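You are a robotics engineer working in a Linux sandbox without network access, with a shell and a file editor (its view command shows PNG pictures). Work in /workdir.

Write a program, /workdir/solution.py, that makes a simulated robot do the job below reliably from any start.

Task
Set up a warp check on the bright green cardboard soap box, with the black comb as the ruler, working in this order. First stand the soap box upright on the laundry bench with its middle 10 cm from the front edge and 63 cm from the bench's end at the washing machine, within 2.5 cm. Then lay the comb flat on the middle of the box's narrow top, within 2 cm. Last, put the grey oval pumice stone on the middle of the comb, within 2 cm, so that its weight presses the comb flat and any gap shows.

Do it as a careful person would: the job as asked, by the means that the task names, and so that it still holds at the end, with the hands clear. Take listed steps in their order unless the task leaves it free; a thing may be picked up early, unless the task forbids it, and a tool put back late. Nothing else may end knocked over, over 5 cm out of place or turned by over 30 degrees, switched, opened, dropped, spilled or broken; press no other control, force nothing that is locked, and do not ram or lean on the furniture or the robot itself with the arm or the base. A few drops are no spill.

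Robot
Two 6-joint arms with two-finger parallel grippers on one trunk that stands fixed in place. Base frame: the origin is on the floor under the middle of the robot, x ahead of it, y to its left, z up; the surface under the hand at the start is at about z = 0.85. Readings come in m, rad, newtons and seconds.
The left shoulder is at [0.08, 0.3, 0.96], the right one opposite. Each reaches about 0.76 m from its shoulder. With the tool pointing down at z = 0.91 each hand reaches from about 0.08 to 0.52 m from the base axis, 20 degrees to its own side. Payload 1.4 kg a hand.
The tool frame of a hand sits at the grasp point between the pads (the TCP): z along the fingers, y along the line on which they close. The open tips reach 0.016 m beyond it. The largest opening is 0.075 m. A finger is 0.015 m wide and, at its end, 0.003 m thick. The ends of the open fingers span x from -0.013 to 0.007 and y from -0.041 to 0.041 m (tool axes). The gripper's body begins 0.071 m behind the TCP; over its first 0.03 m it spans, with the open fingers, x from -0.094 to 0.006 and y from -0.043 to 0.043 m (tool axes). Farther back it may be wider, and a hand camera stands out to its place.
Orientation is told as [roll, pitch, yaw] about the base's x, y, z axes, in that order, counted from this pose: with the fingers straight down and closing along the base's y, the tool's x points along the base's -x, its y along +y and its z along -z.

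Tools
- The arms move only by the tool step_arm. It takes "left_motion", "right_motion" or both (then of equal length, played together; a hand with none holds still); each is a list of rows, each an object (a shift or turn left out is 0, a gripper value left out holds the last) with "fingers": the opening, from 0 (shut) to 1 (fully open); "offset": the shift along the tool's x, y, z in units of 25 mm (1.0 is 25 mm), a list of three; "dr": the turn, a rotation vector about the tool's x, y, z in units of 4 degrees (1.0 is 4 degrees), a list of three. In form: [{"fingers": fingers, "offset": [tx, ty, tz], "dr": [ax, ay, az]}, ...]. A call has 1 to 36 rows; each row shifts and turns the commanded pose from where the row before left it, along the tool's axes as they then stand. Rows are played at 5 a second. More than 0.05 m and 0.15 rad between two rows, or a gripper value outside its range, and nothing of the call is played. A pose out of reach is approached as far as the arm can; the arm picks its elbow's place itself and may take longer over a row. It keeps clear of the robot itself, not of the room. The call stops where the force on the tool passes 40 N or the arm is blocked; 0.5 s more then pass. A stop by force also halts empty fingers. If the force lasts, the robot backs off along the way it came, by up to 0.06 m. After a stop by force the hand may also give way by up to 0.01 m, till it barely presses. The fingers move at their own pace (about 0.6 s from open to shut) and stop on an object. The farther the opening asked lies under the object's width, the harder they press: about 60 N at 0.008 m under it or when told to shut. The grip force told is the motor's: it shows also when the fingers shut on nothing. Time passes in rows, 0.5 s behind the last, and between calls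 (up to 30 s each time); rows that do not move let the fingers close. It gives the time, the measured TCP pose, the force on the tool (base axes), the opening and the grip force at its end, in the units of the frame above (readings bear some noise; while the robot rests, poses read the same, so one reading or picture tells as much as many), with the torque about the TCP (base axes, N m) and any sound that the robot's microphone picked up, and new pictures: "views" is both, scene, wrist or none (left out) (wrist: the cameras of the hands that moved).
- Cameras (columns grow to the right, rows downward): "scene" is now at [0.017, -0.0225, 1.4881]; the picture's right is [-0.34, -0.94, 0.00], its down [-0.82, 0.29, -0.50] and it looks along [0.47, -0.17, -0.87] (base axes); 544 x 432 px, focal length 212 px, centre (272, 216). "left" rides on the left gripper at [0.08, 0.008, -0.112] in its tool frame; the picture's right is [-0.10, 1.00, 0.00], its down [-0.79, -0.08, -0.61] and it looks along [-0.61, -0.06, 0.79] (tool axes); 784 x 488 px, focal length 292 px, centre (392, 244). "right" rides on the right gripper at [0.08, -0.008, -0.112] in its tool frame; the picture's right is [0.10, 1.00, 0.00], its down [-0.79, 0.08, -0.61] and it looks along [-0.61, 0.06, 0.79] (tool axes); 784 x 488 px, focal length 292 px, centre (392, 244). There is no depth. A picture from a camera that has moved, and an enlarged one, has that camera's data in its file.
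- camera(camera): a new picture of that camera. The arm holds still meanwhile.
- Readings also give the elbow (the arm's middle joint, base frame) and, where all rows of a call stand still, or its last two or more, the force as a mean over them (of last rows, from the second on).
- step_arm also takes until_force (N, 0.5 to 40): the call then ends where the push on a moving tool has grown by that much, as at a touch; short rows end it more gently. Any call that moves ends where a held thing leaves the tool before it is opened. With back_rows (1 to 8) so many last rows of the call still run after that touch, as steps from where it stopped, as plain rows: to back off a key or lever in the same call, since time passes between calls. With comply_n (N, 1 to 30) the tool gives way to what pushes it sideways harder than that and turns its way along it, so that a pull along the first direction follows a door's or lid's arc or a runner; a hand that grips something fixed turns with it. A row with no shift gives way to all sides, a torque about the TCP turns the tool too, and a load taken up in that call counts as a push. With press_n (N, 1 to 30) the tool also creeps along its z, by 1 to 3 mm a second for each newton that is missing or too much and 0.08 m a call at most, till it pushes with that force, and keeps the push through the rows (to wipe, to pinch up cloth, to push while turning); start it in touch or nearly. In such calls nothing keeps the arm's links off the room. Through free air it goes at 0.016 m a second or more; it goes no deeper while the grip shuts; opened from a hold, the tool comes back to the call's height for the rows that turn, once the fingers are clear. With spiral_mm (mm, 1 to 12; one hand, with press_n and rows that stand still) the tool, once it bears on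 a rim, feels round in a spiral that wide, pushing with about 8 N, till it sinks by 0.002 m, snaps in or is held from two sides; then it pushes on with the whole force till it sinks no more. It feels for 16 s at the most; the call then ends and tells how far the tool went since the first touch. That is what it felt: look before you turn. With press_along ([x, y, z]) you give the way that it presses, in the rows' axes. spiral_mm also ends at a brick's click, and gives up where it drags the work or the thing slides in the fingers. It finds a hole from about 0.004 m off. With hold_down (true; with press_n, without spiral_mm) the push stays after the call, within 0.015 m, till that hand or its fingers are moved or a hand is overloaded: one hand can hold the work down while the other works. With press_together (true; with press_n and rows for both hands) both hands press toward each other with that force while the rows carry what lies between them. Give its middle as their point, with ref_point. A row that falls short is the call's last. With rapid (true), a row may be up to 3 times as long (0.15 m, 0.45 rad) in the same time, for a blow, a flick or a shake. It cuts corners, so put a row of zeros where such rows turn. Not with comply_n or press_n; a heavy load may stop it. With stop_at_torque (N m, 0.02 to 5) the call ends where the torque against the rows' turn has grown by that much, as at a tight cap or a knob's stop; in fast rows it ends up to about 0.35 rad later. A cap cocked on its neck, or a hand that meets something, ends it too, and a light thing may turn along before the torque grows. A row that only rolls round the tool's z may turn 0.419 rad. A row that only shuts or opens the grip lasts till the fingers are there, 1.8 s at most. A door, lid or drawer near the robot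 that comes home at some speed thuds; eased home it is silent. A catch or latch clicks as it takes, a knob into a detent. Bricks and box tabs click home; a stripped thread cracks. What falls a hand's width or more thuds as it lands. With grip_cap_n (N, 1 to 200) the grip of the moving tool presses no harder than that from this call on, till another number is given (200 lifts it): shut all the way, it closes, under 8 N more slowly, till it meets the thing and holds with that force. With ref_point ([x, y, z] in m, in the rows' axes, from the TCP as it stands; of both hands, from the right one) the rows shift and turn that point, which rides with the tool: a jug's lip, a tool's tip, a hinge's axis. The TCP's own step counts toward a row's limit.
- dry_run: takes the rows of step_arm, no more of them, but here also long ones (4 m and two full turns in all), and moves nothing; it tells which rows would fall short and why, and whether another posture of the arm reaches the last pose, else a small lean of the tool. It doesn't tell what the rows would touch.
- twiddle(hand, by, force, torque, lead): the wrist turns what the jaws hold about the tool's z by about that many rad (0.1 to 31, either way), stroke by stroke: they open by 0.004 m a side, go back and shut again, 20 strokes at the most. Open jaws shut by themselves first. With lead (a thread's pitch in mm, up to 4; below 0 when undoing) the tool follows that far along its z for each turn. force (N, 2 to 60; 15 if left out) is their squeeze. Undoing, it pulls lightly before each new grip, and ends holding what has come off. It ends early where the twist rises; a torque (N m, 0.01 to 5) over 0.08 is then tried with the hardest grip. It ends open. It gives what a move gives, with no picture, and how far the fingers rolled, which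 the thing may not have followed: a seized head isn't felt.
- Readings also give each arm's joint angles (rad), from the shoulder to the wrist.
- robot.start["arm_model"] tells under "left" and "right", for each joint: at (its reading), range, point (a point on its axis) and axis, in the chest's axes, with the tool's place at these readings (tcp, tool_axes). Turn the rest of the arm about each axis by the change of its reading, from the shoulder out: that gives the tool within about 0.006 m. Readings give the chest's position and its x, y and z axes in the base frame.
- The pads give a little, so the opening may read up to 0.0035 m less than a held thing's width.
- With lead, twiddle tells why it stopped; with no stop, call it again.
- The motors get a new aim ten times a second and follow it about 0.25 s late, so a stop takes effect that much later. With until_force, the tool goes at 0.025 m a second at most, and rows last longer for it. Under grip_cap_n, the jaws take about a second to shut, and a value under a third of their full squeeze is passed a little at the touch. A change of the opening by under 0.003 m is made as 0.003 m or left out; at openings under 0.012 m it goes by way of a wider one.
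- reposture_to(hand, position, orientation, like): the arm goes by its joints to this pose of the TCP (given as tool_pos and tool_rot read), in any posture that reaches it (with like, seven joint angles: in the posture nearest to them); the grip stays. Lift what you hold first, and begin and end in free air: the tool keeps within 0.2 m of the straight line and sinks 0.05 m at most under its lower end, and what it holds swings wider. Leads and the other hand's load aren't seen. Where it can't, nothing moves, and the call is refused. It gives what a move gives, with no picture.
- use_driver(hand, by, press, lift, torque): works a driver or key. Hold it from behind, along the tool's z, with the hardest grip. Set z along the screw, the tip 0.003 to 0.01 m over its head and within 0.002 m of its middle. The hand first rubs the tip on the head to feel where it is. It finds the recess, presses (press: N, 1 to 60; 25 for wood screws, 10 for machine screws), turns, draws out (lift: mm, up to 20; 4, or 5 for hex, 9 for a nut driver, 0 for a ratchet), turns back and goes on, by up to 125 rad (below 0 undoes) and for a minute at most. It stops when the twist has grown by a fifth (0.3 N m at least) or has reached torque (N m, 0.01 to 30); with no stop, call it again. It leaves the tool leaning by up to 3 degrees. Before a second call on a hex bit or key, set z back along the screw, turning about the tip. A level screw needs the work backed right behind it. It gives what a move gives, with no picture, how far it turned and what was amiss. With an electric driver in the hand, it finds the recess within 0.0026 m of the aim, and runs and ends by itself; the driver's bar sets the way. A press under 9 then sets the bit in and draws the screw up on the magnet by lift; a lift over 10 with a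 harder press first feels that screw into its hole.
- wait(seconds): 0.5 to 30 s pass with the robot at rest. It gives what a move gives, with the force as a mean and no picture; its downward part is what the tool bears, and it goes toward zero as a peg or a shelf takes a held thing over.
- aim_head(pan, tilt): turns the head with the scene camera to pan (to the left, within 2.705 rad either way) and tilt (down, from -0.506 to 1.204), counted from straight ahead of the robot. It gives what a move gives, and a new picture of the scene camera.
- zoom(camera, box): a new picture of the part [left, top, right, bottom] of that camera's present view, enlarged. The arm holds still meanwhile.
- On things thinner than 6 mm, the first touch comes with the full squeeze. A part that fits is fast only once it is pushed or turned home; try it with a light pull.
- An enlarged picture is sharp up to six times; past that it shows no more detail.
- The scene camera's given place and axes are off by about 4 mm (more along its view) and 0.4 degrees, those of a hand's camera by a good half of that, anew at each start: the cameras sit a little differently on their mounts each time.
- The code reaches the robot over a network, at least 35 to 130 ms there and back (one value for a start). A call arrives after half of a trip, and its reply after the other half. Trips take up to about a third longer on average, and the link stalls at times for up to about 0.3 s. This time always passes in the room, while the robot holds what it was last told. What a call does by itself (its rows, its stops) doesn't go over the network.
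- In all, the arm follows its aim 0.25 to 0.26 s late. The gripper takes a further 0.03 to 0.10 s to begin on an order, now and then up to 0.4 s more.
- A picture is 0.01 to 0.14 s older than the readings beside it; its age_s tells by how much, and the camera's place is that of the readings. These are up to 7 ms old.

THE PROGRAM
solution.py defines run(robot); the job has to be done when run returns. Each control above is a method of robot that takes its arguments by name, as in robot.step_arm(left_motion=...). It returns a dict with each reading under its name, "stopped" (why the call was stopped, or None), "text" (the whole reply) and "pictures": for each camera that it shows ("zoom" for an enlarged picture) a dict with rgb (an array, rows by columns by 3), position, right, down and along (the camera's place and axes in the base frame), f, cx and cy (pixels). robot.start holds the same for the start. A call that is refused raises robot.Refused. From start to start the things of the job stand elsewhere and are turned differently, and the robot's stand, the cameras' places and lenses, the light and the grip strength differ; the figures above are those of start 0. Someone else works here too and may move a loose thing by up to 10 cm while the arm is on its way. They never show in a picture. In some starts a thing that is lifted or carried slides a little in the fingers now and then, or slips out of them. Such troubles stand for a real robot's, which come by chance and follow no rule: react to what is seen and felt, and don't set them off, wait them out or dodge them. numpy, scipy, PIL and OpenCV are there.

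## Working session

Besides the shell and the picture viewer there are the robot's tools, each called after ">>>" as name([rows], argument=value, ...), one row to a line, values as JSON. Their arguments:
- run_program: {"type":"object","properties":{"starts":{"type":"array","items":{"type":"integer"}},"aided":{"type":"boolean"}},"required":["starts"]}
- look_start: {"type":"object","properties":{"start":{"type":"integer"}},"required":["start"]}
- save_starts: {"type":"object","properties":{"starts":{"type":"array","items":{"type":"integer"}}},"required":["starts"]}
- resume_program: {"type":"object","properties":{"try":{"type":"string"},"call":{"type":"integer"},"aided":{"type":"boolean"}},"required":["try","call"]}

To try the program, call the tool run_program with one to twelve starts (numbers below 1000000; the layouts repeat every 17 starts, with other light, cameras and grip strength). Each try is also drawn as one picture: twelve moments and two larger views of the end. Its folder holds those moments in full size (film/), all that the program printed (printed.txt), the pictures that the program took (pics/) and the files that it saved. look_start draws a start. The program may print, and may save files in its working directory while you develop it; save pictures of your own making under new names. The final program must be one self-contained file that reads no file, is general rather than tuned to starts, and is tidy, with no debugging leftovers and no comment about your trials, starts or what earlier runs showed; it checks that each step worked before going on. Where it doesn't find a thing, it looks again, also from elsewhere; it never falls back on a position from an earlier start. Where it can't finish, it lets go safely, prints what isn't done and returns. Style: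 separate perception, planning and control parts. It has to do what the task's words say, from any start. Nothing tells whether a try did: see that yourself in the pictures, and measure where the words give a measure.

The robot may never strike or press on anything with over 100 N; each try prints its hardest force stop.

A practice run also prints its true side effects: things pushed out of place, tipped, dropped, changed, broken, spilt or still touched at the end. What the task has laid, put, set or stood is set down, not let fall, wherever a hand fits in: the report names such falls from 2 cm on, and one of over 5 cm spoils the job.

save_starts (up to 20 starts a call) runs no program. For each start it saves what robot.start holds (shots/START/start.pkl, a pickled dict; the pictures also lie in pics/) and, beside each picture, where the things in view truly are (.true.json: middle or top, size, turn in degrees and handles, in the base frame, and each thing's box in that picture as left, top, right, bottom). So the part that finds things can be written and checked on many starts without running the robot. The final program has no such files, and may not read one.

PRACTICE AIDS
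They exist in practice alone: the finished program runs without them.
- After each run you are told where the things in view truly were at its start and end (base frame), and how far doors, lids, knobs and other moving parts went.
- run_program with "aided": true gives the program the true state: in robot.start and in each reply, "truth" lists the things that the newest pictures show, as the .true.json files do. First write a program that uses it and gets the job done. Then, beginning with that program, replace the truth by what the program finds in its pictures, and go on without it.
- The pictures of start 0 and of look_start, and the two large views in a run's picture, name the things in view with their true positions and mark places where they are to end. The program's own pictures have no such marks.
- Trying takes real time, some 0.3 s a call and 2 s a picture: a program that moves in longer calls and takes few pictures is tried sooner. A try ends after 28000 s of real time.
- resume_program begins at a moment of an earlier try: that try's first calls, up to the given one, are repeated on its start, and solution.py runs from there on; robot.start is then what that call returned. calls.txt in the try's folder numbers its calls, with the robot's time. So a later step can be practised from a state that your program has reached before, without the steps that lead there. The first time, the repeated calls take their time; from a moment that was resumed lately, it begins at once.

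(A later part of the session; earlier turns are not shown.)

```bash
cd /workdir && cat src/d_plan.py src/e_control.py
```

```text
# ======================================================================================
# Planning
# ======================================================================================

TRAVEL_Z = 0.985
HEADROOM = 0.023
TILTS = np.radians([8, 15, 22, 29, 36, 42, 47, 52])
GRASP_OFFSETS = {BOX: (0, -0.012, -0.022, -0.03),
                 COMB: (-0.008, -0.03, 0.03, -0.066, 0.066),
                 STONE: (0,)}
HALF_TURN = Pose.level(0, 0, 0, np.pi)


class Reach:
    """Closed-form joint angles of one arm, to tell how well it reaches a pose."""

    def __init__(self, model, chest):
        points = np.array(model["point"]) + chest
        tool = Pose(turn(turn_of(np.array(model["tool_axes"]).T)), np.array(model["tcp"]) + chest)
        roll_axis = np.array(model["axis"][6])
        centre = points[6] + roll_axis * ((points[5] - points[6]) @ roll_axis)
        self.base = np.r_[points[0, :2], points[1, 2]]
        self.shoulder_offset = np.linalg.norm(points[1] - self.base)
        self.upper, self.fore, self.wrist = np.linalg.norm(
            np.diff([points[1], points[3], points[4], centre], axis=0), axis=1)
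        self.centre_in_tool = tool.inverse().apply(centre)
        joints = [1, 3, 4, 5, 6]
        zero = np.array(model["at"])[joints] - self.angles(tool)
        self.limits = np.array(model["range"])[joints] - zero[:, None]
        self.limits[1, 0] = 0.3

    def angles(self, tool):
        """Shoulder, elbow bend and the three wrist angles; the bend is 0 when out of reach."""
        centre = tool.apply(self.centre_in_tool) - self.base
        out = np.r_[centre[:2], 0] / np.hypot(*centre[:2])
        across = np.array([-out[1], out[0], 0])
        x, y, z = tool.R.T
        tilt = np.arctan2(z @ out, -z[2])
        r = centre @ out - self.shoulder_offset - self.wrist * np.sin(tilt)
        h = centre[2] + self.wrist * np.cos(tilt)
        cosine = (r * r + h * h - self.upper ** 2 - self.fore ** 2) / (2 * self.upper * self.fore)
        bend = np.arccos(np.clip(cosine, -1, 1))
        rise = np.arctan2(h, r) + np.arctan2(self.fore * np.sin(bend),
                                             self.upper + self.fore * np.cos(bend))
        return np.array([-rise, bend, rise - bend - tilt, np.arcsin(np.clip(z @ across, -1, 1)),
                         np.arctan2(x @ across, y @ across)])

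    def margin(self, tool):
        """The least angle that any joint has to spare."""
        angles = self.angles(tool)
        return min((angles - self.limits[:, 0]).min(), (self.limits[:, 1] - angles).min())


def between(start, end, fraction):
    return start.nudged(start.step_to(end) * fraction)


def round_axis(start, end, fraction, axis):
    """A pose on the way from start to end that swings round an upright axis."""
    frames = [Pose.level(*axis[:2], 0, np.arctan2(*(pose.p - axis)[1::-1])) for pose in (start, end)]
    local = [frame.inverse() @ pose for frame, pose in zip(frames, (start, end))]
    return between(*frames, fraction) @ between(*local, fraction)


def backed_off(tool, height):
    """The tool raised by that much and drawn back along the plane of its fingers."""
    back = np.cross(UP, tool.R[:, 1])
    return tool.shifted(height * (UP + 0.6 * back / np.linalg.norm(back)))


def at_travel_height(tool):
    return backed_off(tool, max(TRAVEL_Z - tool.p[2], 0))


def skin(corners):
    """Points spread over a convex body, on the lines between its corners."""
    first, second = np.triu_indices(len(corners), 1)
    mix = np.linspace(0, 1, 13)[:, None, None]
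    points = (corners[first] * mix + corners[second] * (1 - mix)).reshape(-1, 3)
    return points[np.unique(np.round(points / 0.008), axis=0, return_index=True)[1]]


HAND_SKIN = {thing: np.vstack([skin(part) for part in hand_parts(thing.opening)[:3] + [HAND_CAMERA]])
             for thing in STACK}
THING_SKIN = {thing: skin(CUBOID * thing.size) for thing in STACK}


def clearance(points, blocks):
    """The least distance from points to any of the blocks (pose, size); below 0 inside."""
    least = 1.0
    for pose, size in blocks:
        if np.linalg.norm(pose.p - points[0]) < 0.4:
            beyond = np.abs(pose.inverse().apply(points)) - size / 2
            distance = np.linalg.norm(np.maximum(beyond, 0), axis=1) + np.minimum(beyond.max(1), 0)
            least = min(least, distance.min())
    return least


def level_on(thing, point, yaw, surface):
    return Pose.level(point[0], point[1], surface + thing.size[2] / 2, yaw)


@dataclass
class World:
    bench: Bench
    poses: dict
    clutter: list

    def blocks(self, *left_out):
        return [(pose, thing.size) for thing, pose in self.poses.items() if thing not in left_out]

    def with_thing(self, thing, pose):
        return replace(self, poses={**self.poses, thing: pose})

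    def under(self, thing, pose):
        """The things that carry this one at that pose."""
        return [other for other, place in self.poses.items()
                if other is not thing and other.top(place) < thing.bottom(pose) + 0.001
                and clearance(pose.p[None] * (1, 1, 0) + place.p * UP, [(place, other.size)]) < 0.01]

    def load_on(self, thing):
        """The topmost thing that rests on this one, or None."""
        return next((other for other in STACK[::-1] if other in self.poses and thing in self.poses
                     and thing in self.under(other, self.poses[other])), None)

    def likely_poses(self, thing):
        """Where to look first: where the thing was last, and under a raised thing of the stack."""
        poses = [self.poses[thing]] if thing in self.poses else []
        for upper in STACK[STACK.index(thing) + 1:][:1]:
            pose = self.poses.get(upper)
            if pose is not None and upper.bottom(pose) > BENCH_Z + 0.03:
                poses.append(level_on(thing, pose.p, pose.yaw, upper.bottom(pose) - thing.size[2]))
        return poses

    def goal(self, thing):
        """Where the job wants the thing, given where the ones before it are."""
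        if thing is BOX:
            return level_on(BOX, self.bench.mark, self.bench.corner.yaw, BENCH_Z)
        support = STACK[STACK.index(thing) - 1]
        pose = self.poses[support]
        middle = pose.p
        if thing is STONE:
            # Halfway to the box's centre line, where the stone is safest from tipping.
            middle = middle - pose.R[:, 1] * ((middle - self.poses[BOX].p) @ pose.R[:, 1]) / 2
        return level_on(thing, middle, pose.yaw, support.top(pose))

    def miss(self, thing):
        """How far the thing's middle is from where the job wants it; infinite if not on it."""
        if not all(other in self.poses for other in STACK[:STACK.index(thing) + 1]):
            return np.inf
        pose, goal = self.poses[thing], self.goal(thing)
        if abs(pose.p[2] - goal.p[2]) > 0.002:
            return np.inf
        middle = goal.p if thing is not STONE else self.poses[COMB].p
        return np.linalg.norm((pose.p - middle)[:2])


@dataclass(frozen=True)
class Move:
    """One hand takes a thing from start to goal; grasp is the tool's pose in the thing's axes."""
    hand: str
    thing: Thing
    start: Pose
    goal: Pose
    grasp: Pose
    merit: float


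def grasp_on(thing, tilt, offset):
    """The tool leans about the closing line, with the pads' middle beside the thing's middle."""
    depth = thing.size[2] / 2 - thing.tip_height
    pad = TIP - depth * np.array([np.sin(FINGER_LEAN), 0, np.cos(FINGER_LEAN)])
    axes = turn([0, -tilt, 0]) @ TOOL_DOWN
    return Pose(axes, np.array([offset, 0, 0]) - axes @ pad)


class Planner:
    """Chooses hands, grasps and places. margins: for each hand, how well it reaches a pose."""

    def __init__(self, margins):
        self.margins = margins

    def merit(self, world, hand, thing, pose, grasp):
        """How good it is to take or leave the thing at this pose; -inf if it can't be done."""
        tool = pose @ grasp
        margin = self.margins[hand]
        spare = min(margin(tool), margin(tool.shifted(0.03 * UP)))
        if spare <= 0 or margin(at_travel_height(tool)) <= 0:
            return -np.inf
        camera_room = tool.apply(HAND_CAMERA)[:, 2].min() - BENCH_Z
        if camera_room < 0.01:
            return -np.inf
        points = tool.apply(HAND_SKIN[thing])
        room = clearance(points, world.blocks(thing, *world.under(thing, pose)))
        if room < 0.003:
            return -np.inf
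        return (5 * min(spare - 0.35, 0) + 250 * min(room - 0.015, 0)
                + 60 * min(camera_room - 0.035, 0)
                + 60 * min(clearance(points, world.clutter) - 0.008, 0))

    def direct(self, world, thing, goals, hands=HANDS):
        """The best single move of the thing to one of the goals (pose, cost), or None."""
        best = None
        for hand, tilt, offset in itertools.product(hands, TILTS, GRASP_OFFSETS[thing]):
            grasp = grasp_on(thing, tilt, offset)
            merit = -2 * abs(tilt - FINGER_LEAN) - 40 * abs(offset - GRASP_OFFSETS[thing][0])
            ends = []
            for options in ([(world.poses[thing], 0)], goals):
                if merit > (best.merit if best else -np.inf):
                    turned = [(pose @ flip, cost) for pose, cost in options
                              for flip in (IDENTITY, HALF_TURN)]
                    merits = [self.merit(world, hand, thing, pose, grasp) - cost
                              for pose, cost in turned]
                    merit += max(merits)
                    ends.append(turned[np.argmax(merits)][0])
            if merit > (best.merit if best else -np.inf):
                best = Move(hand, thing, *ends, grasp, merit)
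        return best

    @staticmethod
    def goals(world, thing):
        """The thing's goal, and the same place with a turn, which costs a little."""
        turns = (0,) if thing is COMB else (0, -0.3, 0.3, -0.6, 0.6)
        goal = world.goal(thing)
        return [(goal @ Pose.level(0, 0, 0, yaw), 1.5 * abs(yaw)) for yaw in turns]

    @staticmethod
    def free_spots(world, thing):
        """Poses on the bare bench, off the box's mark, where a hand can get round the thing."""
        others = world.blocks(thing) + world.clutter
        if thing is not BOX:
            others.append((world.goal(BOX), np.array([COMB.size[0], 0.07, 0.09])))
        spots = []
        for depth, along in itertools.product((0.03, 0.08, 0.13), np.arange(-0.3, 0.45, 0.04)):
            point = world.bench.corner.apply([depth + thing.size[0] / 2, FROM_END + along, 0])
            pose = level_on(thing, point, world.bench.corner.yaw, BENCH_Z)
            if clearance(pose.apply(THING_SKIN[thing]), others) > 0.03:
                spots.append(pose)
        return spots

    def aside(self, world, thing):
        """A move of the thing to a free spot near it."""
        spots = [(pose, 5 * np.linalg.norm(pose.p - world.poses[thing].p))
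                 for pose in self.free_spots(world, thing)]
        return self.direct(world, thing, sorted(spots, key=lambda spot: spot[1])[:20])

    def refuges(self, world, move, grasp):
        """Where a thing that is in the hand can be left, the nearest to its old place first."""
        spots = [spot @ flip for spot in self.free_spots(world, move.thing)
                 for flip in (IDENTITY, HALF_TURN)]
        spots = [(self.merit(world, move.hand, move.thing, spot, grasp)
                  - 10 * np.linalg.norm(spot.p - move.start.p), spot) for spot in spots]
        return [spot for merit, spot in sorted(spots, key=lambda s: -s[0]) if merit > -np.inf]

    def bring(self, world, thing):
        """The move to the thing's goal, or one to a spot from which that goes better."""
        goals = self.goals(world, thing)
        best = self.direct(world, thing, goals)
        if best and best.merit > -2:
            return best
        merit = best.merit if best else -np.inf
        middle = np.array([0.8 * world.bench.mark[0], 0, BENCH_Z])
        spots = sorted(self.free_spots(world, thing), key=lambda s: np.linalg.norm(s.p - middle))
        for spot in spots[:12]:
            first = self.direct(world, thing, [(spot, 0)])
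            second = first and self.direct(world.with_thing(thing, spot), thing, goals)
            if second and first.merit + second.merit - 1.5 > merit:
                best, merit = first, first.merit + second.merit - 1.5
        return best

    def next_move(self, world, thing):
        """What to do now to get this thing of the stack to its goal, or None."""
        load = world.load_on(thing)
        if load:
            return self.aside(world, load)
        place = world.goal(thing).apply(THING_SKIN[thing])
        for other in STACK[:STACK.index(thing):-1]:
            if other in world.poses and clearance(place, [(world.poses[other], other.size)]) < 0.025:
                return self.aside(world, world.load_on(other) or other)
        return self.bring(world, thing)


def carry_route(world, thing, start, goal, grasp):
    """Poses of the thing from over start to over goal, as low as what lies between allows."""
    count = max(2, int(np.linalg.norm(goal.p - start.p) / 0.015) + 2)
    points = np.vstack([THING_SKIN[thing], grasp.apply(HAND_SKIN[thing])])
    obstacles = world.blocks(thing) + world.clutter
    lowest = BENCH_Z + thing.size[2] / 2 + HEADROOM
    route, heights = [], []
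    for fraction in np.linspace(0, 1, count):
        pose = between(start, goal, fraction)
        swept = pose.apply(points) - (HEADROOM - 0.012) * UP
        z = max(lowest, pose.p[2] + HEADROOM) if fraction in (0, 1) else lowest
        while clearance(swept + (z - pose.p[2]) * UP, obstacles) < 0.012:
            z += 0.005
        route.append(pose)
        heights.append(z)
    heights = ndimage.maximum_filter1d(heights, 5)
    heights = np.minimum(np.maximum.accumulate(heights), np.maximum.accumulate(heights[::-1])[::-1])
    return [pose.shifted((z - pose.p[2]) * UP) for pose, z in zip(route, heights)]


# ======================================================================================
# Control: the head and the arms
# ======================================================================================

ROW_SHIFT, ROW_TURN, MOST_ROWS = 0.025, np.radians(4), 36


class Trouble(Exception):
    """A step went wrong; the job takes a new look and goes on from what it sees."""


class Head:
    FRONT = (0.0, 0.92)

    def __init__(self, robot):
        self.robot = robot
        self.offset = IDENTITY
        self.wide = View.of(robot.start["pictures"]["scene"])

    def corrected(self, view):
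        return view.at(view.pose @ self.offset)

    def aim(self, pan, tilt):
        self.wide = View.of(self.robot.aim_head(pan=pan, tilt=tilt)["pictures"]["scene"])

    def zoom(self, points):
        """An enlarged picture that shows these points."""
        pixels = np.clip(self.corrected(self.wide).project(points), 0, self.wide.size)
        half = np.maximum(np.ptp(pixels, axis=0) / 2, self.wide.size / 12)
        middle = np.clip((pixels.min(0) + pixels.max(0)) / 2, half, self.wide.size - half)
        box = [int(value) for value in np.r_[middle - half, middle + half]]
        reply = self.robot.zoom(camera="scene", box=box)
        return self.corrected(View.of(reply["pictures"]["zoom"]))

    def close_up(self, point):
        return self.zoom(point + block((-0.14, 0.14), (-0.14, 0.14), (0,)))


class Arm:
    """One arm. Its poses are true ones: the motors' readings, corrected by its camera."""

    def __init__(self, robot, name):
        self.robot, self.name = robot, name
        self.reach = Reach(robot.start["arm_model"][name], np.array(robot.start["chest position"]))
        self.error = IDENTITY
        self.located_at = None
        self.camera_shifts = []
        self.parked = False
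        self.note(robot.start)
        self.command = self.reading

    def note(self, reply):
        axes = Rotation.from_euler("xyz", reply[f"{self.name}_tool_rot"]).as_matrix() @ TOOL_DOWN
        self.reading = Pose(axes, np.array(reply[f"{self.name}_tool_pos"], float))
        self.width = reply[f"{self.name}_grip_width"]
        self.elbow = np.array(reply[f"{self.name}_elbow"], float)
        if self.name in reply["pictures"]:
            view = View.of(reply["pictures"][self.name])
            self.shot = view.at(self.reading.inverse() @ view.pose), self.reading
            shift = camera_shift(self.shot[0], self.width) if self.width > 0.06 else None
            if shift is not None:
                self.camera_shifts.append(shift)
            trace("shift", shift)  # DEBUG

    @property
    def pose(self):
        return self.reading @ self.error

    def margin(self, pose):
        return self.reach.margin(pose @ self.error.inverse())

    def bodies(self, from_outside=False):
        """The parts of the arm that can hide things from its own camera, or from the head's."""
        parts = [self.pose.apply(part) for part in hand_parts(self.width)]
        if from_outside:
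            wrist = self.pose.apply(self.reach.centre_in_tool - (0, 0, self.reach.wrist))
            stalk = np.vstack([HAND_CAMERA, block((-0.02,), (-0.02, 0.02), (-0.17, -0.11))])
            parts.append(self.pose.apply(stalk))
            for ends in ((parts[3].mean(0), wrist), (wrist, self.elbow)):
                parts.append(np.vstack([end + 0.08 * CUBOID for end in ends]))
        return parts

    def see(self, bench_map):
        """Corrects the pose by the last picture. Gives that picture at its true place."""
        view, reading = self.shot
        mount = view.pose.shifted(np.median(self.camera_shifts or [np.zeros(3)], axis=0))
        doubt = 0.015
        if self.located_at is not None:
            doubt = min(doubt, 0.0008 + 0.02 * np.linalg.norm(reading.p - self.located_at))
        camera = bench_map.locate(view.at(reading @ self.error @ mount), doubt)
        if camera is not None:
            error = reading.inverse() @ camera @ mount.inverse()
            if np.linalg.norm(error.p) < 0.03 and np.linalg.norm(turn_of(error.R)) < 0.25:
                self.error, self.located_at = error, reading.p
        trace("see", self, camera)  # DEBUG
        return view.at(reading @ self.error @ mount)

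    def play(self, commands, opening=None, picture=False, **options):
        """Sends commanded poses, one a row, and raises Trouble if the arm is stopped."""
        rows, last = [], self.command
        for command in commands:
            step = IDENTITY.step_to(last.inverse() @ command)
            rows.append({"offset": (step[:3] / ROW_SHIFT).tolist(),
                         "dr": (step[3:] / ROW_TURN).tolist()})
            last = command
        if opening is not None:
            rows[0]["fingers"] = float(np.clip(opening / MAX_OPENING, 0, 1))
        self.parked = False
        for first in range(0, len(rows), MOST_ROWS):
            part = rows[first:first + MOST_ROWS]
            if picture and first + len(part) == len(rows):
                options["views"] = "wrist"
            try:
                reply = self.robot.step_arm(**{f"{self.name}_motion": part}, **options)
            except self.robot.Refused as refusal:
                raise Trouble(f"the {self.name} arm refused a move: {refusal}") from refusal
            self.note(reply)
            self.command = commands[first + len(part) - 1]
            trace("play", self, len(part), reply)  # DEBUG
            if reply["stopped"]:
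                self.command = self.reading
                raise Trouble(f"the {self.name} arm stopped: {reply['stopped']}")

    def follow(self, commands, pace, **options):
        """Goes through commanded poses at up to pace metres a row, easing in and out."""
        corners = [self.command, *commands]
        steps = np.array([a.step_to(b) for a, b in zip(corners, corners[1:])])
        costs = np.maximum(np.linalg.norm(steps[:, :3], axis=1) / pace,
                           np.linalg.norm(steps[:, 3:], axis=1) / min(4 * pace, 0.12))
        marks = np.r_[0, (costs + 1e-6).cumsum()]
        speeds = np.ones(int(marks[-1]) + 3)
        speeds[[0, -1]] = 0.4
        places = np.interp(speeds.cumsum() / speeds.sum() * marks[-1], marks, range(len(marks)))
        legs = np.minimum(places.astype(int), len(steps) - 1)
        rows = [corners[leg].nudged(steps[leg] * (place - leg)) for leg, place in zip(legs, places)]
        self.play(rows + rows[-1:], **options)

    def move(self, *poses, pace=0.02, **options):
        self.follow([pose @ self.error.inverse() for pose in poses], pace, **options)
        if np.linalg.norm(self.pose.p - poses[-1].p) > 0.03:
            self.command = self.reading
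            raise Trouble(f"the {self.name} arm didn't get where it was sent")

    def correct(self, target, **options):
        """Adds what is still missing to the command, which takes up the joints' sag."""
        self.follow([self.command.nudged(self.pose.step_to(target))], 0.012, **options)

    def is_at(self, target, within):
        gap = self.pose.step_to(target)
        return np.linalg.norm(gap[:3]) < within and np.linalg.norm(gap[3:]) < 0.015

    def settle(self, target, within, tries):
        for _ in range(tries):
            if not self.is_at(target, within):
                self.correct(target)

    def hold_still(self, rows=1, **options):
        self.play([self.command] * rows, **options)

    def travel(self, pose, **options):
        """Rises clear of the things, swings round the shoulder and comes down to the pose."""
        ends = [at_travel_height(self.pose), at_travel_height(pose)]
        swing = [round_axis(*ends, fraction, self.reach.base) for fraction in np.linspace(0, 1, 9)]
        self.move(*swing, pose, pace=0.035, **options)

    def facing(self, heading, distance):
        """A pose at travel height, that far from the shoulder, with the fingers nearly down."""
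        frame = Pose.level(*self.reach.base[:2], 0, heading)
        return frame @ Pose(turn([0, -0.15, 0]) @ TOOL_DOWN, np.array([distance, 0, TRAVEL_Z]))

    def park(self):
        """Goes to the robot's side, out of the head's sight of the bench."""
        if not self.parked:
            self.travel(self.facing(np.sign(self.reach.base[1]) * 1.45, 0.22))
            self.parked = True
            if np.linalg.norm(self.command.p - self.reading.p) > 0.007:
                self.command = self.reading
```

```bash
cd /workdir && cat src/f_job.py build.py lib.py ed.py lg.sh fv.py
```

```text
# ======================================================================================
# The job: keeping track of the things
# ======================================================================================


class Lookout:
    """Keeps the world up to date from the head's camera and the hands'."""

    def __init__(self, head, arms):
        self.head, self.arms = head, arms
        for arm in arms.values():
            arm.move(arm.pose.shifted(0.08 * UP), picture=True)
        self.clear_hands()
        views = self.calibrate_head()
        self.world = World(self.find_bench(), {}, [])
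        self.map = BenchMap(self.world.bench)
        head.aim(*Head.FRONT)
        views += [head.zoom(Grid(0.26, 0.74, y, y + 0.42).corners()) for y in (-0.64, -0.25, 0.14)]
        for view in views:
            self.map.add(view)
        for arm in arms.values():
            arm.see(self.map)

    def clear_hands(self):
        for arm in self.arms.values():
            arm.park()

    def calibrate_head(self):
        middle = Grid(0.3, 0.72, -0.3, 0.12)
        views = []
        for pan, tilt in (Head.FRONT, (0.45, 1.2), (0.1, 0.45), (-0.9, 0.7)):
            self.head.aim(pan, tilt)
            views.append(self.head.zoom(middle.corners()))
        self.head.offset = mount_offset(views, middle)
        trace("head", self.head.offset)  # DEBUG
        return [self.head.corrected(view) for view in views]

    def find_bench(self):
        for pan, tilt, y in ((-0.6, 0.8, -0.15), (-0.3, 0.95, 0.0), (-0.9, 0.7, -0.3)):
            self.head.aim(pan, tilt)
            front = find_front_edge(self.head.zoom(Grid(0.2, 0.55, y - 0.2, y + 0.2).corners()), y)
            if front is not None:
                view = self.head.zoom(front.apply(block((0, 0.35), (-0.4 - y, -1.05 - y), (0,))))
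                bench = find_bench_end(view, front)
                if bench is not None:
                    trace("mark", bench.mark, bench.corner.yaw)  # DEBUG
                    return bench
        raise Trouble("the bench's front edge or its end at the washing machine wasn't found")

    def confirm(self, thing, view, pose, covers=()):
        """The thing's Fit if the picture shows it resting near this pose."""
        higher = [place.apply(other.points) for other, place in self.world.poses.items()
                  if other is not thing and other.top(place) > thing.top(pose) + 0.002]
        return fit_outline(thing, view, pose, RESTING, [*covers, *higher])

    def find_by_head(self, thing, overview, guesses):
        for guess in guesses:
            fit = self.confirm(thing, self.head.close_up(guess.p), guess)
            if fit:
                return fit
        return best_fit(self.confirm(thing, self.head.close_up(guess.p), guess)
                        for guess in search(thing, overview, self.world.bench, ())[:4])

    def find_by_hand(self, thing, guesses):
        """Looks along the bench from in front, beginning where the thing was last."""
        ys = [guess.p[1] + 0.05 for guess in guesses[:1]] + [-0.15, -0.4, 0.15, 0.4]
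        for y in ys:
            arm = self.arms["right" if y < 0 else "left"]
            point = np.array([self.world.bench.mark[0] - 0.07, y]) - arm.reach.base[:2]
            arm.travel(arm.facing(np.arctan2(*point[::-1]), min(np.hypot(*point), 0.4)),
                       opening=MAX_OPENING, picture=True)
            view, covers = arm.see(self.map), arm.bodies()
            arm.park()
            fit = best_fit(self.confirm(thing, view, guess, covers) for guess in
                           guesses + search(thing, view, self.world.bench, covers)[:4])
            if fit:
                return fit
        return None

    def look(self):
        """Finds the things afresh, from the top of the stack down, with the hands clear."""
        self.clear_hands()
        world = self.world
        overview = self.head.zoom(Grid(0.28, 0.8, -0.56, 0.5).corners())
        for thing in STACK[::-1]:
            guesses = world.likely_poses(thing)
            world.poses.pop(thing, None)
            fit = self.find_by_head(thing, overview, guesses) or self.find_by_hand(thing, guesses)
            if fit:
                world.poses[thing] = fit.pose
        known = [pose.apply(thing.points) for thing, pose in world.poses.items()]
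        world.clutter = find_clutter(overview, world.bench, known)
        trace("world", world)  # DEBUG

    def follow(self, thing, arm, view, held=()):
        """The thing's pose as the hand's picture shows it, or else the head's camera."""
        pose = self.world.poses[thing]
        fit = (self.confirm(thing, view, pose, [*arm.bodies(), *held])
               or self.confirm(thing, self.head.close_up(pose.p), pose, [*arm.bodies(True), *held]))
        if not fit:
            self.world.clutter.append((pose, thing.size + (0.2, 0.2, 0)))
            raise Trouble(f"the {thing.name} is no longer where it was")
        return fit.pose


# ======================================================================================
# The job: moving one thing
# ======================================================================================


class Transfer:
    """Carries out one Move, watching the thing all the way."""

    def __init__(self, lookout, planner, move):
        self.lookout, self.world, self.planner = lookout, lookout.world, planner
        self.move, self.thing, self.arm = move, move.thing, lookout.arms[move.hand]
        # The thing's pose in the tool's axes: as it was taken, and as the camera makes it out.
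        self.hold = self.image = None

    def run(self):
        try:
            self.pick()
            self.set_down(self.move.goal)
        except Trouble:
            self.put_back()
            raise

    @property
    def pose(self):
        return self.arm.pose @ self.hold

    def holding(self):
        return self.hold is not None and self.arm.width > 0.5 * self.thing.size[1]

    def aim(self):
        """Where the tool has to go to take the thing, by the newest picture."""
        view = self.arm.see(self.lookout.map)
        self.world.poses[self.thing] = self.lookout.follow(self.thing, self.arm, view)
        return self.world.poses[self.thing] @ self.move.grasp

    def pick(self):
        arm, thing = self.arm, self.thing
        above = thing.size[2] - thing.tip_height + 0.012
        self.world.poses[thing] = self.move.start
        arm.travel(backed_off(self.move.start @ self.move.grasp, above + 0.03),
                   opening=thing.opening, picture=True)
        arm.correct(backed_off(self.aim(), above), picture=True)
        tool = self.aim()
        if not arm.is_at(backed_off(tool, above), 0.003):
            arm.correct(backed_off(tool, above), picture=True)
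            tool = self.aim()
        arm.correct(tool.shifted(0.006 * UP), picture=True)
        self.aim()
        arm.settle(tool, 0.0012, tries=3)
        arm.hold_still(7, opening=0, grip_cap_n=thing.grip_force, picture=True)
        if not -0.006 < arm.width - thing.size[1] < 0.004:
            raise Trouble(f"the fingers didn't close on the {thing.name}")
        view = arm.see(self.lookout.map)
        hold = arm.pose.inverse() @ self.world.poses[thing]
        self.hold = hold.shifted([0, -hold.p[1], 0])
        fit = fit_outline(thing, view, self.pose, RESTING / 4, arm.bodies())
        trace("grasp", arm, tool, self.hold, fit and arm.pose.inverse() @ fit.pose)  # DEBUG
        if fit:
            self.hold = arm.pose.inverse() @ fit.pose
        fit = fit_outline(thing, view, self.pose, JUST_TAKEN, arm.bodies(), 0.005, arm.pose.R)
        self.image = arm.pose.inverse() @ fit.pose if fit else self.hold
        trace("held", arm, self.hold, fit and self.image)  # DEBUG

    def watch(self):
        """Checks by the newest picture that the thing is still held, and how it has slid."""
        arm = self.arm
        if not self.holding():
            raise Trouble(f"the {self.thing.name} slipped out of the fingers")
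        view = arm.see(self.lookout.map)

        def fit_from(guess):
            return fit_outline(self.thing, view, arm.pose @ guess, SLIDING, arm.bodies(),
                               0.012, arm.pose.R)

        fit = fit_from(self.image) or best_fit(
            fit_from(self.image.nudged([x, 0, z, 0, pitch, 0])) for x, z, pitch in
            ((0, 0.015, 0), (0.015, 0, 0), (-0.015, 0, 0), (0, 0, 0.35), (0, 0, -0.35)))
        trace("held", arm, self.image, fit and arm.pose.inverse() @ fit.pose)  # DEBUG
        if fit:
            image = arm.pose.inverse() @ fit.pose
            self.hold, self.image = image @ self.image.inverse() @ self.hold, image
        return view

    def carry(self, poses):
        self.arm.move(*[pose @ self.hold.inverse() for pose in poses], picture=True)
        return self.watch()

    def check_place(self, goal, view):
        """Makes sure that what is to carry the thing is still there, and nothing else."""
        held = [self.pose.apply(self.thing.points)]
        supports = self.world.under(self.thing, goal)
        if supports:
            support = max(supports, key=STACK.index)
            pose = self.lookout.follow(support, self.arm, view, held)
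            trace("support", support, self.world.poses[support], pose)  # DEBUG
            if np.linalg.norm(pose.p - self.world.poses[support].p) > 0.008:
                self.world.poses[support] = pose
                raise Trouble(f"the {support.name} has moved")
        else:
            footprint = goal.apply(self.thing.points) * (1, 1, 0) + BENCH_Z * UP
            if not looks_bare(view, footprint, self.arm.bodies() + held):
                self.world.clutter.append((goal, self.thing.size + (0.1, 0.1, 0)))
                raise Trouble(f"something lies where the {self.thing.name} is to go")

    def set_down(self, goal):
        arm, thing = self.arm, self.thing
        route = carry_route(self.world, thing, self.pose, goal, self.hold.inverse())
        beside = next(k for k, pose in enumerate(route)
                      if np.linalg.norm((pose.p - goal.p)[:2]) < 0.08)
        self.check_place(goal, self.carry(route[:beside + 1]))
        self.carry(route[beside:])
        for height in (0.010, 0.004, 0, 0):
            tool = goal.shifted(height * UP) @ self.hold.inverse()
            if not arm.is_at(tool, 0.002):
                arm.correct(tool, picture=True)
                self.watch()
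        trace("release", arm, goal, self.pose)  # DEBUG
        self.world.poses[thing] = goal
        self.let_go()

    def let_go(self):
        arm, thing = self.arm, self.thing
        self.hold = None
        arm.hold_still(3, opening=max(arm.width, thing.size[1]) + 0.012)
        arm.move(backed_off(arm.pose, thing.size[2] - thing.tip_height + 0.015), pace=0.01)

    def put_back(self):
        """Frees the hand after a trouble: what it still holds goes down on the bench."""
        for _ in range(3):
            if self.holding():
                refuges = self.planner.refuges(self.world, self.move, self.hold.inverse())
                with contextlib.suppress(Trouble):
                    return self.set_down(refuges[0] if refuges else self.move.start)
        if self.holding():
            drop = self.thing.bottom(self.pose) - BENCH_Z
            with contextlib.suppress(Trouble):
                self.arm.correct(self.arm.pose.shifted(-drop * UP), until_force=6)
        return self.let_go()


# ======================================================================================
# The job: the order of the work
# ======================================================================================

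MOST_MOVES = 24
STEPS = {BOX: "stand the soap box at its place on the bench",
         COMB: "lay the comb on the box",
         STONE: "put the pumice stone on the comb"}


def next_thing(world):
    """The first thing that isn't well within its tolerance; a loaded one gets more leeway."""
    for thing in STACK:
        if world.miss(thing) > (0.8 if world.load_on(thing) else 0.55) * thing.tolerance:
            return thing
    return None


def build_stack(lookout, planner):
    world = lookout.world
    for _ in range(MOST_MOVES):
        lookout.look()
        thing = next_thing(world)
        if thing is None:
            return
        if thing not in world.poses:
            raise Trouble(f"the {thing.name} wasn't found")
        move = planner.next_move(world, thing)
        trace("move", move)  # DEBUG
        if move is None:
            raise Trouble(f"no hand can move the {thing.name}")
        try:
            Transfer(lookout, planner, move).run()
        except Trouble as trouble:
            print(f"Looking again: {trouble}.")
    lookout.look()


def run(robot):
    arms = {name: Arm(robot, name) for name in HANDS}
    lookout = None
    try:
        lookout = Lookout(Head(robot), arms)
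        build_stack(lookout, Planner({name: arm.margin for name, arm in arms.items()}))
    except Trouble as trouble:
        print(f"Stopping: {trouble}.")
    missing = [step for thing, step in STEPS.items()
               if lookout is None or lookout.world.miss(thing) > thing.tolerance]
    print("Not done: " + "; ".join(missing) + "." if missing else "The warp check is set up.")
import glob,sys
s=''.join(open(f).read() for f in sorted(glob.glob('/workdir/src/[a-y]_*.py')))
if 'final' in sys.argv: s=''.join(l for l in s.splitlines(True) if not l.rstrip().endswith('# DEBUG'))
else: s+='\n\n'+open('/workdir/dbgdraw.py').read()+open('/workdir/dbgtail.py').read()+''.join(open(f).read() for f in sys.argv[1:])
compile(s,'solution.py','exec');open('/workdir/solution.py','w').write(s)
import glob,pickle,json,time,sys
from mont import mont
TR=[]
def trace(*a): TR.append(a)
for f in sorted(glob.glob('/workdir/src/[a-y]_*.py')): exec(compile(open(f).read(),f,'exec'))
np.set_printoptions(suppress=True,linewidth=200)
def mmdeg(s): return np.r_[s[:3]*1000,np.degrees(s[3:])].round(1)
def truth(s):
    T={}
    for c in ['left','right','scene']:
        for t in json.load(open(f'/workdir/shots/{s%17}/pics/000_{c}.true.json'))['things']: T[t['name']]=t
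    return T
def probe(p): return {t:r for t,r,c in pickle.load(open(f'/workdir/runs/{p}/log.pkl','rb'))}
exec(open('/workdir/dbgdraw.py').read())
def fits(run):
    out=[];rgb=None
    for name,png,R,p,f,c,gR,gp,hid,*more in pickle.load(open(f'/workdir/runs/{run}/fits.pkl','rb')):
        if png is not None: rgb=cv2.imdecode(png,1)
        out.append((next(t for t in STACK if t.name==name),View(rgb,Pose(R,p),f,c),Pose(gR,gp),np.unpackbits(hid)[:rgb.shape[0]*rgb.shape[1]].reshape(rgb.shape[:2])>0,*more))
    return out
def crop(view,thing,pose,im,size=260):
    c=np.clip(outline(view,pose.apply(thing.points))[0],0,view.size);mid=(c.min(0)+c.max(0))/2;r=max((c.max(0)-c.min(0)).max()*.75,20);k=size/2/r
    return cv2.warpAffine(im,np.float32([[k,0,size/2-mid[0]*k],[0,k,size/2-mid[1]*k]]),(size,size))

def refit(F,k,guess=None,spread=None):
    global silhouette,grow
    th,v,g,h,sp,axes,cov=F[k];TR.clear()
    sp=sp if spread is None else spread
    if sp[1]==0: sp=SLIDING
    if sp[0]==.02: sp=RESTING
    if not isinstance(cov,float): r=fit_outline(th,v,guess or g,sp,cov,axes);return r,TR[-1]
    _s,_g=silhouette,grow;tag=h.copy()
    silhouette=lambda view,*b:(tag if len(b)==0 else _s(view,*b));grow=lambda m,r:(h if m is tag else _g(m,r))
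    try: r=fit_outline(th,v,guess or g,sp,(),axes)
    finally: silhouette,grow=_s,_g
    return r,TR[-1]
def line(t): return f'{t[8]}/{t[9]} f{t[10]:.2f} L{t[11]:.2f}'
def sub(f,a,b):
    f='/workdir/src/'+f
    s=open(f).read(); assert s.count(a)==1,(f,a,s.count(a)); open(f,'w').write(s.replace(a,b))
def cut(f,a,b,new):
    f='/workdir/src/'+f
    s=open(f).read(); assert s.count(a)==1,(f,a,s.count(a)); i=s.index(a); j=s.index(b,i) if b else len(s); open(f,'w').write(s[:i]+new+s[j:])
#!/bin/bash
for r in "$@"; do echo "== $r"; grep -E "WORLD|MOVE|PRINT|HELD|GRASP|SUPPORT|RELEASE|FAILED|BAD|bare|None 0|stopp|Error|search" runs/$r/log.txt | sed -e 's/ miss inf//g' -e 's/-0\.0 /0 /g' -e 's/ 0\.0 / 0 /g'| cut -c1-165 | awk '/HELD/{printf "%s |",$0;next}{print}'; done
from lib import *
F=fits(sys.argv[1]);a=[];b=[]
for k in map(int,sys.argv[2:]):
    r,t=refit(F,k);o,l=draw_fit(t[:11]);cv2.putText(o,str(k),(2,255),0,.5,(255,255,255));a.append(o);b.append(l)
mont('v/a.png',len(a),a+b)
```

```bash
cd /workdir && sed -n 195,260p src/b_views.py; sed -n 1,30p src/c_things.py; cat dbgdraw.py dbgtail.py; cat t15.py t12.py t8.py
```

```text
        rgb, covered = grid.rectify(view)
        points = grid.points()
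        steep = np.linalg.norm(points - view.pose.p, axis=-1) < 3.2 * (view.pose.p[2] - BENCH_Z)
        return veins(rgb, covered & steep & (self.bench.depth(points) > 0.003))

    def add(self, view):
        pattern = self.veins(self.grid, view)
        seen = pattern != 0
        self.count += seen
        self.pattern[seen] += (pattern - self.pattern)[seen] / self.count[seen]

    def crop(self, grid):
        i, j = np.round(self.grid.cells(grid.origin))
        shift = np.float32([[1, 0, -j], [0, 1, -i]])
        return cv2.warpAffine(self.pattern, shift, grid.shape[::-1], flags=cv2.INTER_NEAREST)

    def locate(self, view, doubt):
        """The true pose of a hand camera that is within about doubt of view.pose, or None."""
        guess = view.pose
        x, y, _ = guess.p + 0.12 * guess.R[:, 2]
        grid = Grid(x - 0.22, x + 0.22, y - 0.26, y + 0.26)
        fixed = self.crop(grid)
        for half, search, slack in ((22, 36, 4.0), (18, 9, 1.5), (16, 4, 1.0)):
            if search > 4 and search * CELL > 9 * doubt:
                continue
            cells, places, weights = match_patches(self.veins(grid, view), fixed,
                                                   half, search, 14, 0.4)
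            if len(cells) < 12:
                return None
            pose, agreeing = fit_camera(view.at(guess), doubt, view.project(grid.points(cells)),
                                        grid.points(places), weights, slack)
            view = view.at(pose)
        trace("locate", len(cells), agreeing)  # DEBUG
        return view.pose if agreeing >= max(18, 0.6 * len(cells)) else None


def fit_camera(view, doubt, pixels, targets, weights, slack):
    """The camera pose that puts pixels on their bench points, and how many of them agree."""
    spread = doubt * np.array([1, 1, 1, 5, 5, 5])
    _, keep = cv2.findHomography(view.ground(pixels)[:, :2] / CELL, targets[:, :2] / CELL,
                                 cv2.RANSAC, 2 * slack, maxIters=5000)
    keep = keep.ravel() > 0

    def gaps(step):
        return weighted_gaps(weights, view.at(view.pose.nudged(step)).ground(pixels), targets)

    def misfit(step):
        return np.r_[gaps(step)[keep].ravel() / slack, 0.4 * step / spread]

    step = np.zeros(6)
    for loss in ("soft_l1", "cauchy"):
        step = least_squares(misfit, step, loss=loss, f_scale=0.5, x_scale=spread).x
    return view.pose.nudged(step), int((np.linalg.norm(gaps(step), axis=1) < slack).sum())


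@dataclass(frozen=True)
class Bench:
    """The top's front corner at the washing machine; x points inward, y along the front."""
    corner: Pose

    @property
    def mark(self):
        return self.corner.apply([FROM_FRONT, FROM_END, 0])

    def depth(self, points):
        """How far points lie behind the front edge."""
        return self.corner.inverse().apply(points)[..., 0]

    def in_work_area(self, point):
        depth, along, _ = self.corner.inverse().apply(point)
        return -0.02 < depth < 0.38 and along > 0 and abs(point[1]) < 0.65


def sample(image, pixels):
    return cv2.remap(image, pixels.astype(np.float32), None, cv2.INTER_LINEAR,
                     borderMode=cv2.BORDER_REPLICATE)


def tones_along(view, frame, xs, ys):
    """The picture's tones on a raster in the level plane of a frame."""
    points = frame.apply(block(xs, ys, [0]).reshape(len(xs), len(ys), 3))
    return tones(sample(blur(view.rgb, 0.7), view.project(points)))


def find_front_edge(view, y_middle):
def draw_fit(a,size=260):
    _,thing,view,guess,pose,edges,hidden,image,ag,n,filled=a
    c=outline(view,(pose or guess).apply(thing.points))[0]
    c=np.clip(c,0,view.size);mid=(c.min(0)+c.max(0))/2;r=max((c.max(0)-c.min(0)).max()*.65,20);k=size/2/r
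    M=np.float32([[k,0,size/2-mid[0]*k],[0,k,size/2-mid[1]*k]])
    im=np.clip(view.rgb[...,::-1]*1.4,0,255).astype(np.uint8);im[hidden,0]=np.clip(im[hidden,0].astype(int)+50,0,255)
    o=cv2.warpAffine(im,M,(size,size));l=cv2.warpAffine((image*255).astype(np.uint8),M,(size,size))
    T=lambda p:np.round((p*k+M[:,2])*8).astype(np.int32)
    cv2.polylines(o,[T(outline(view,guess.apply(thing.points))[0])],True,(255,255,0),1,cv2.LINE_AA,3)
    if pose: cv2.polylines(o,[T(outline(view,pose.apply(thing.points))[0])],True,(0,255,255),1,cv2.LINE_AA,3)
    for e in edges: cv2.circle(o,tuple(T(e).tolist()),8,(0,0,255),-1,8,3)
    cv2.putText(o,f'{thing.name[:6]} {ag}/{n} {filled:.2f}',(2,12),0,.45,(255,255,255))
    return o,l


import pickle, traceback, time
_LOG=open('log.txt','w');_FITS=[];_RAW=[];_STATE={}
np.set_printoptions(suppress=True,linewidth=200)
def _md(s): return ' '.join(f'{x:.1f}' for x in s[:3]*1000)+' / '+' '.join(f'{x:.1f}' for x in np.degrees(s[3:]))
def _w(*a): print(*a,file=_LOG,flush=True)
def _ps(p): return f'{p.p.round(4).tolist()} y{np.degrees(p.yaw):.1f}'
def trace(k,*a):
    if k=='fit':
        th,view,guess,pose,edges,hidden,image,ag,n,fl,least,spread,axes,reach,good=a;a=a[:10]
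        im=draw_fit((k,)+a,200)[0];cv2.putText(im,str(len(_FITS)),(2,195),0,.5,(255,255,255));_FITS.append(im)
        _w(f'   fit#{len(_FITS)-1} {th.name} f{view.focal:.0f}',pose and _md(guess.step_to(pose)),f'{ag}/{n} {fl:.2f} L{least:.2f}','' if good else 'BAD')
        _RAW.append((th.name,cv2.imencode('.png',view.rgb)[1] if not _RAW or _STATE.get('rgb') is not view.rgb else None,view.pose.R,view.pose.p,view.focal,view.centre,guess.R,guess.p,np.packbits(hidden),spread,axes,reach));_STATE['rgb']=view.rgb
    elif k=='play':
        arm,n,r=a;_w(f"  play {arm.name[0]} t{r['t']} n{n} at {arm.pose.p.round(4).tolist()} lag {_md(arm.command.step_to(arm.reading))} F{r[arm.name+'_wrist_force']} w{arm.width} g{r[arm.name+'_finger_force']}",r['stopped'] or '',*[f'{q}={v}' for q,v in r.items() if 'sound' in q or 'heard' in q])
    elif k=='see':
        arm,cam=a;shift=_STATE.pop('shift',None);_w('   see',arm.name[0],'err',_md(arm.reading.step_to(arm.pose)),'shift',None if shift is None else (shift*1000).round(1),_STATE.pop('loc',None),'FAILED' if cam is None else '')
    elif k=='shift': _STATE['shift']=a[0]
    elif k=='locate': _STATE['loc']=a
    elif k=='head': _w('head',_md(IDENTITY.step_to(a[0])))
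    elif k=='world': _w('WORLD',*[f'{t.name[:4]} {_ps(p)} miss {a[0].miss(t)*1000:.1f};' for t,p in a[0].poses.items()],len(a[0].clutter))
    elif k=='move':
        m=a[0];_w('MOVE',m and f'{m.hand} {m.thing.name} tilt {np.degrees(np.arccos(-m.grasp.R[2,2])):.0f} to {_ps(m.goal)} merit {m.merit:.1f}')
    elif k=='grasp': _w(' GRASP off',_md(a[1].step_to(a[0].pose)),'fit',a[3] and _md(a[2].step_to(a[3])))
    elif k=='held': _w(' HELD',a[2] and _md(a[1].step_to(a[2])))
    elif k=='support': _w(' SUPPORT',a[0].name,_md(a[1].step_to(a[2])))
    elif k=='release': _w(' RELEASE off',_md(a[1].step_to(a[2])))
    else: _w(k,*a)
_run=run
def run(robot):
    import builtins
    globals()['print']=lambda *a,**k:(builtins.print(*a,**k),'file' in k or builtins.print('PRINT',*a,file=_LOG,flush=True))
    try: _run(robot)
    except Exception: _w(traceback.format_exc());raise
    finally:
        ims=_FITS+[np.zeros((200,200,3),np.uint8)]*(-len(_FITS)%8)
        if ims: cv2.imwrite('fits.png',np.vstack([np.hstack(ims[i:i+8]) for i in range(0,len(ims),8)]))
        pickle.dump(_RAW,open('fits.pkl','wb'));_LOG.flush()
from lib import *
# all resting fits: new vs old
import re
for run in sys.argv[1:]:
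    F=fits(run);old={int(m[1]):m[2] for m in re.finditer(r'fit#(\d+) .*? f\d+ (.*)',open(f'runs/{run}/log.txt').read())}
    o=[]
    for k,(th,v,g,h,sp,axes,cov) in enumerate(F):
        if sp[2]==0 and sp[0]>.01:
            r,t=refit(F,k);was='BAD' not in old[k]
            if bool(r)!=was or r and (t[8]<.8*t[9] or t[10]<.7): print(run,k,th.name,f'f{v.focal:.0f}',mmdeg(g.step_to(t[4]))[[0,1,5]],line(t),'OK' if r else 'BAD','| old',old[k])
from lib import *
# in-hand consistency: every sliding picture refitted from the first guess of its carry, and from perturbed ones
rng=np.random.default_rng(0);ims=[]
for run in sys.argv[1:]:
    F=fits(run);seen=None;ref=None
    for k,(th,v,g,h,sp,axes,cov) in enumerate(F):
        if th is not STONE: continue
        if sp[0]==.002:
            r,t=refit(F,k);ref=v.pose.inverse()@(t[4] or g);print(run,k,'TAKEN',mmdeg(g.step_to(t[4] or g)),line(t));ims.append(draw_fit(t[:11],200)[0])
        elif sp[1]==0 and v.rgb is not seen:
            seen=v.rgb;g0=v.pose@ref;o=[]
            for j in range(3):
                d=np.r_[rng.uniform(-.008,.008),0,-.014,0,rng.uniform(-.2,.2),0]*(j>0)
                t0=time.time();r,t=refit(F,k,g0.nudged(np.kron(np.eye(2),axes)@d));s=np.kron(np.eye(2),axes.T)@g0.step_to(t[4] or g0)
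                o.append(f'{mmdeg(s)[[0,2,4]]} '+(line(t) if j==0 else '')+('' if r else ' BAD'))
                if j==0: ims.append(draw_fit(t[:11],200)[0])
            print('  ',k,*o)
print(time.time()-t0);mont('v/a.png',8,ims[:40])
from lib import *
for s in range(17):
    r=pickle.load(open(f'shots/{s}/start.pkl','rb'));T=truth(s)
    R={h:Reach(r['arm_model'][h],np.array(r['chest position'])) for h in HANDS}
    P=Planner({h:R[h].margin for h in HANDS});top=T['laundry bench']['top']
    w=World(Bench(Pose.level(top[0]-.37,top[1]-.775,.85,0)),{t:Pose(np.eye(3),np.array(T[t.name]['centre'])) for t in STACK},[])
    t=time.time();o=[]
    for k in range(7):
        th=next((x for x in STACK if w.miss(x)>.01),None)
        if th is None: break
        m=P.next_move(w,th)
        if m is None: o.append('NONE');break
        rt=carry_route(w,m.thing,m.start,m.goal,m.grasp)
        o.append(f"{m.hand[0]} {m.thing.name[:4]} t{np.degrees(np.arccos(-m.grasp.R[2,2])):.0f} {m.goal.p[:2].round(2)} y{np.degrees(m.goal.yaw):.0f} m{m.merit:.1f} h{max(m.thing.bottom(p) for p in rt)-.85:.3f}")
        w=w.with_thing(m.thing,m.goal)
    print(s,' | '.join(o),round(time.time()-t,1))
```

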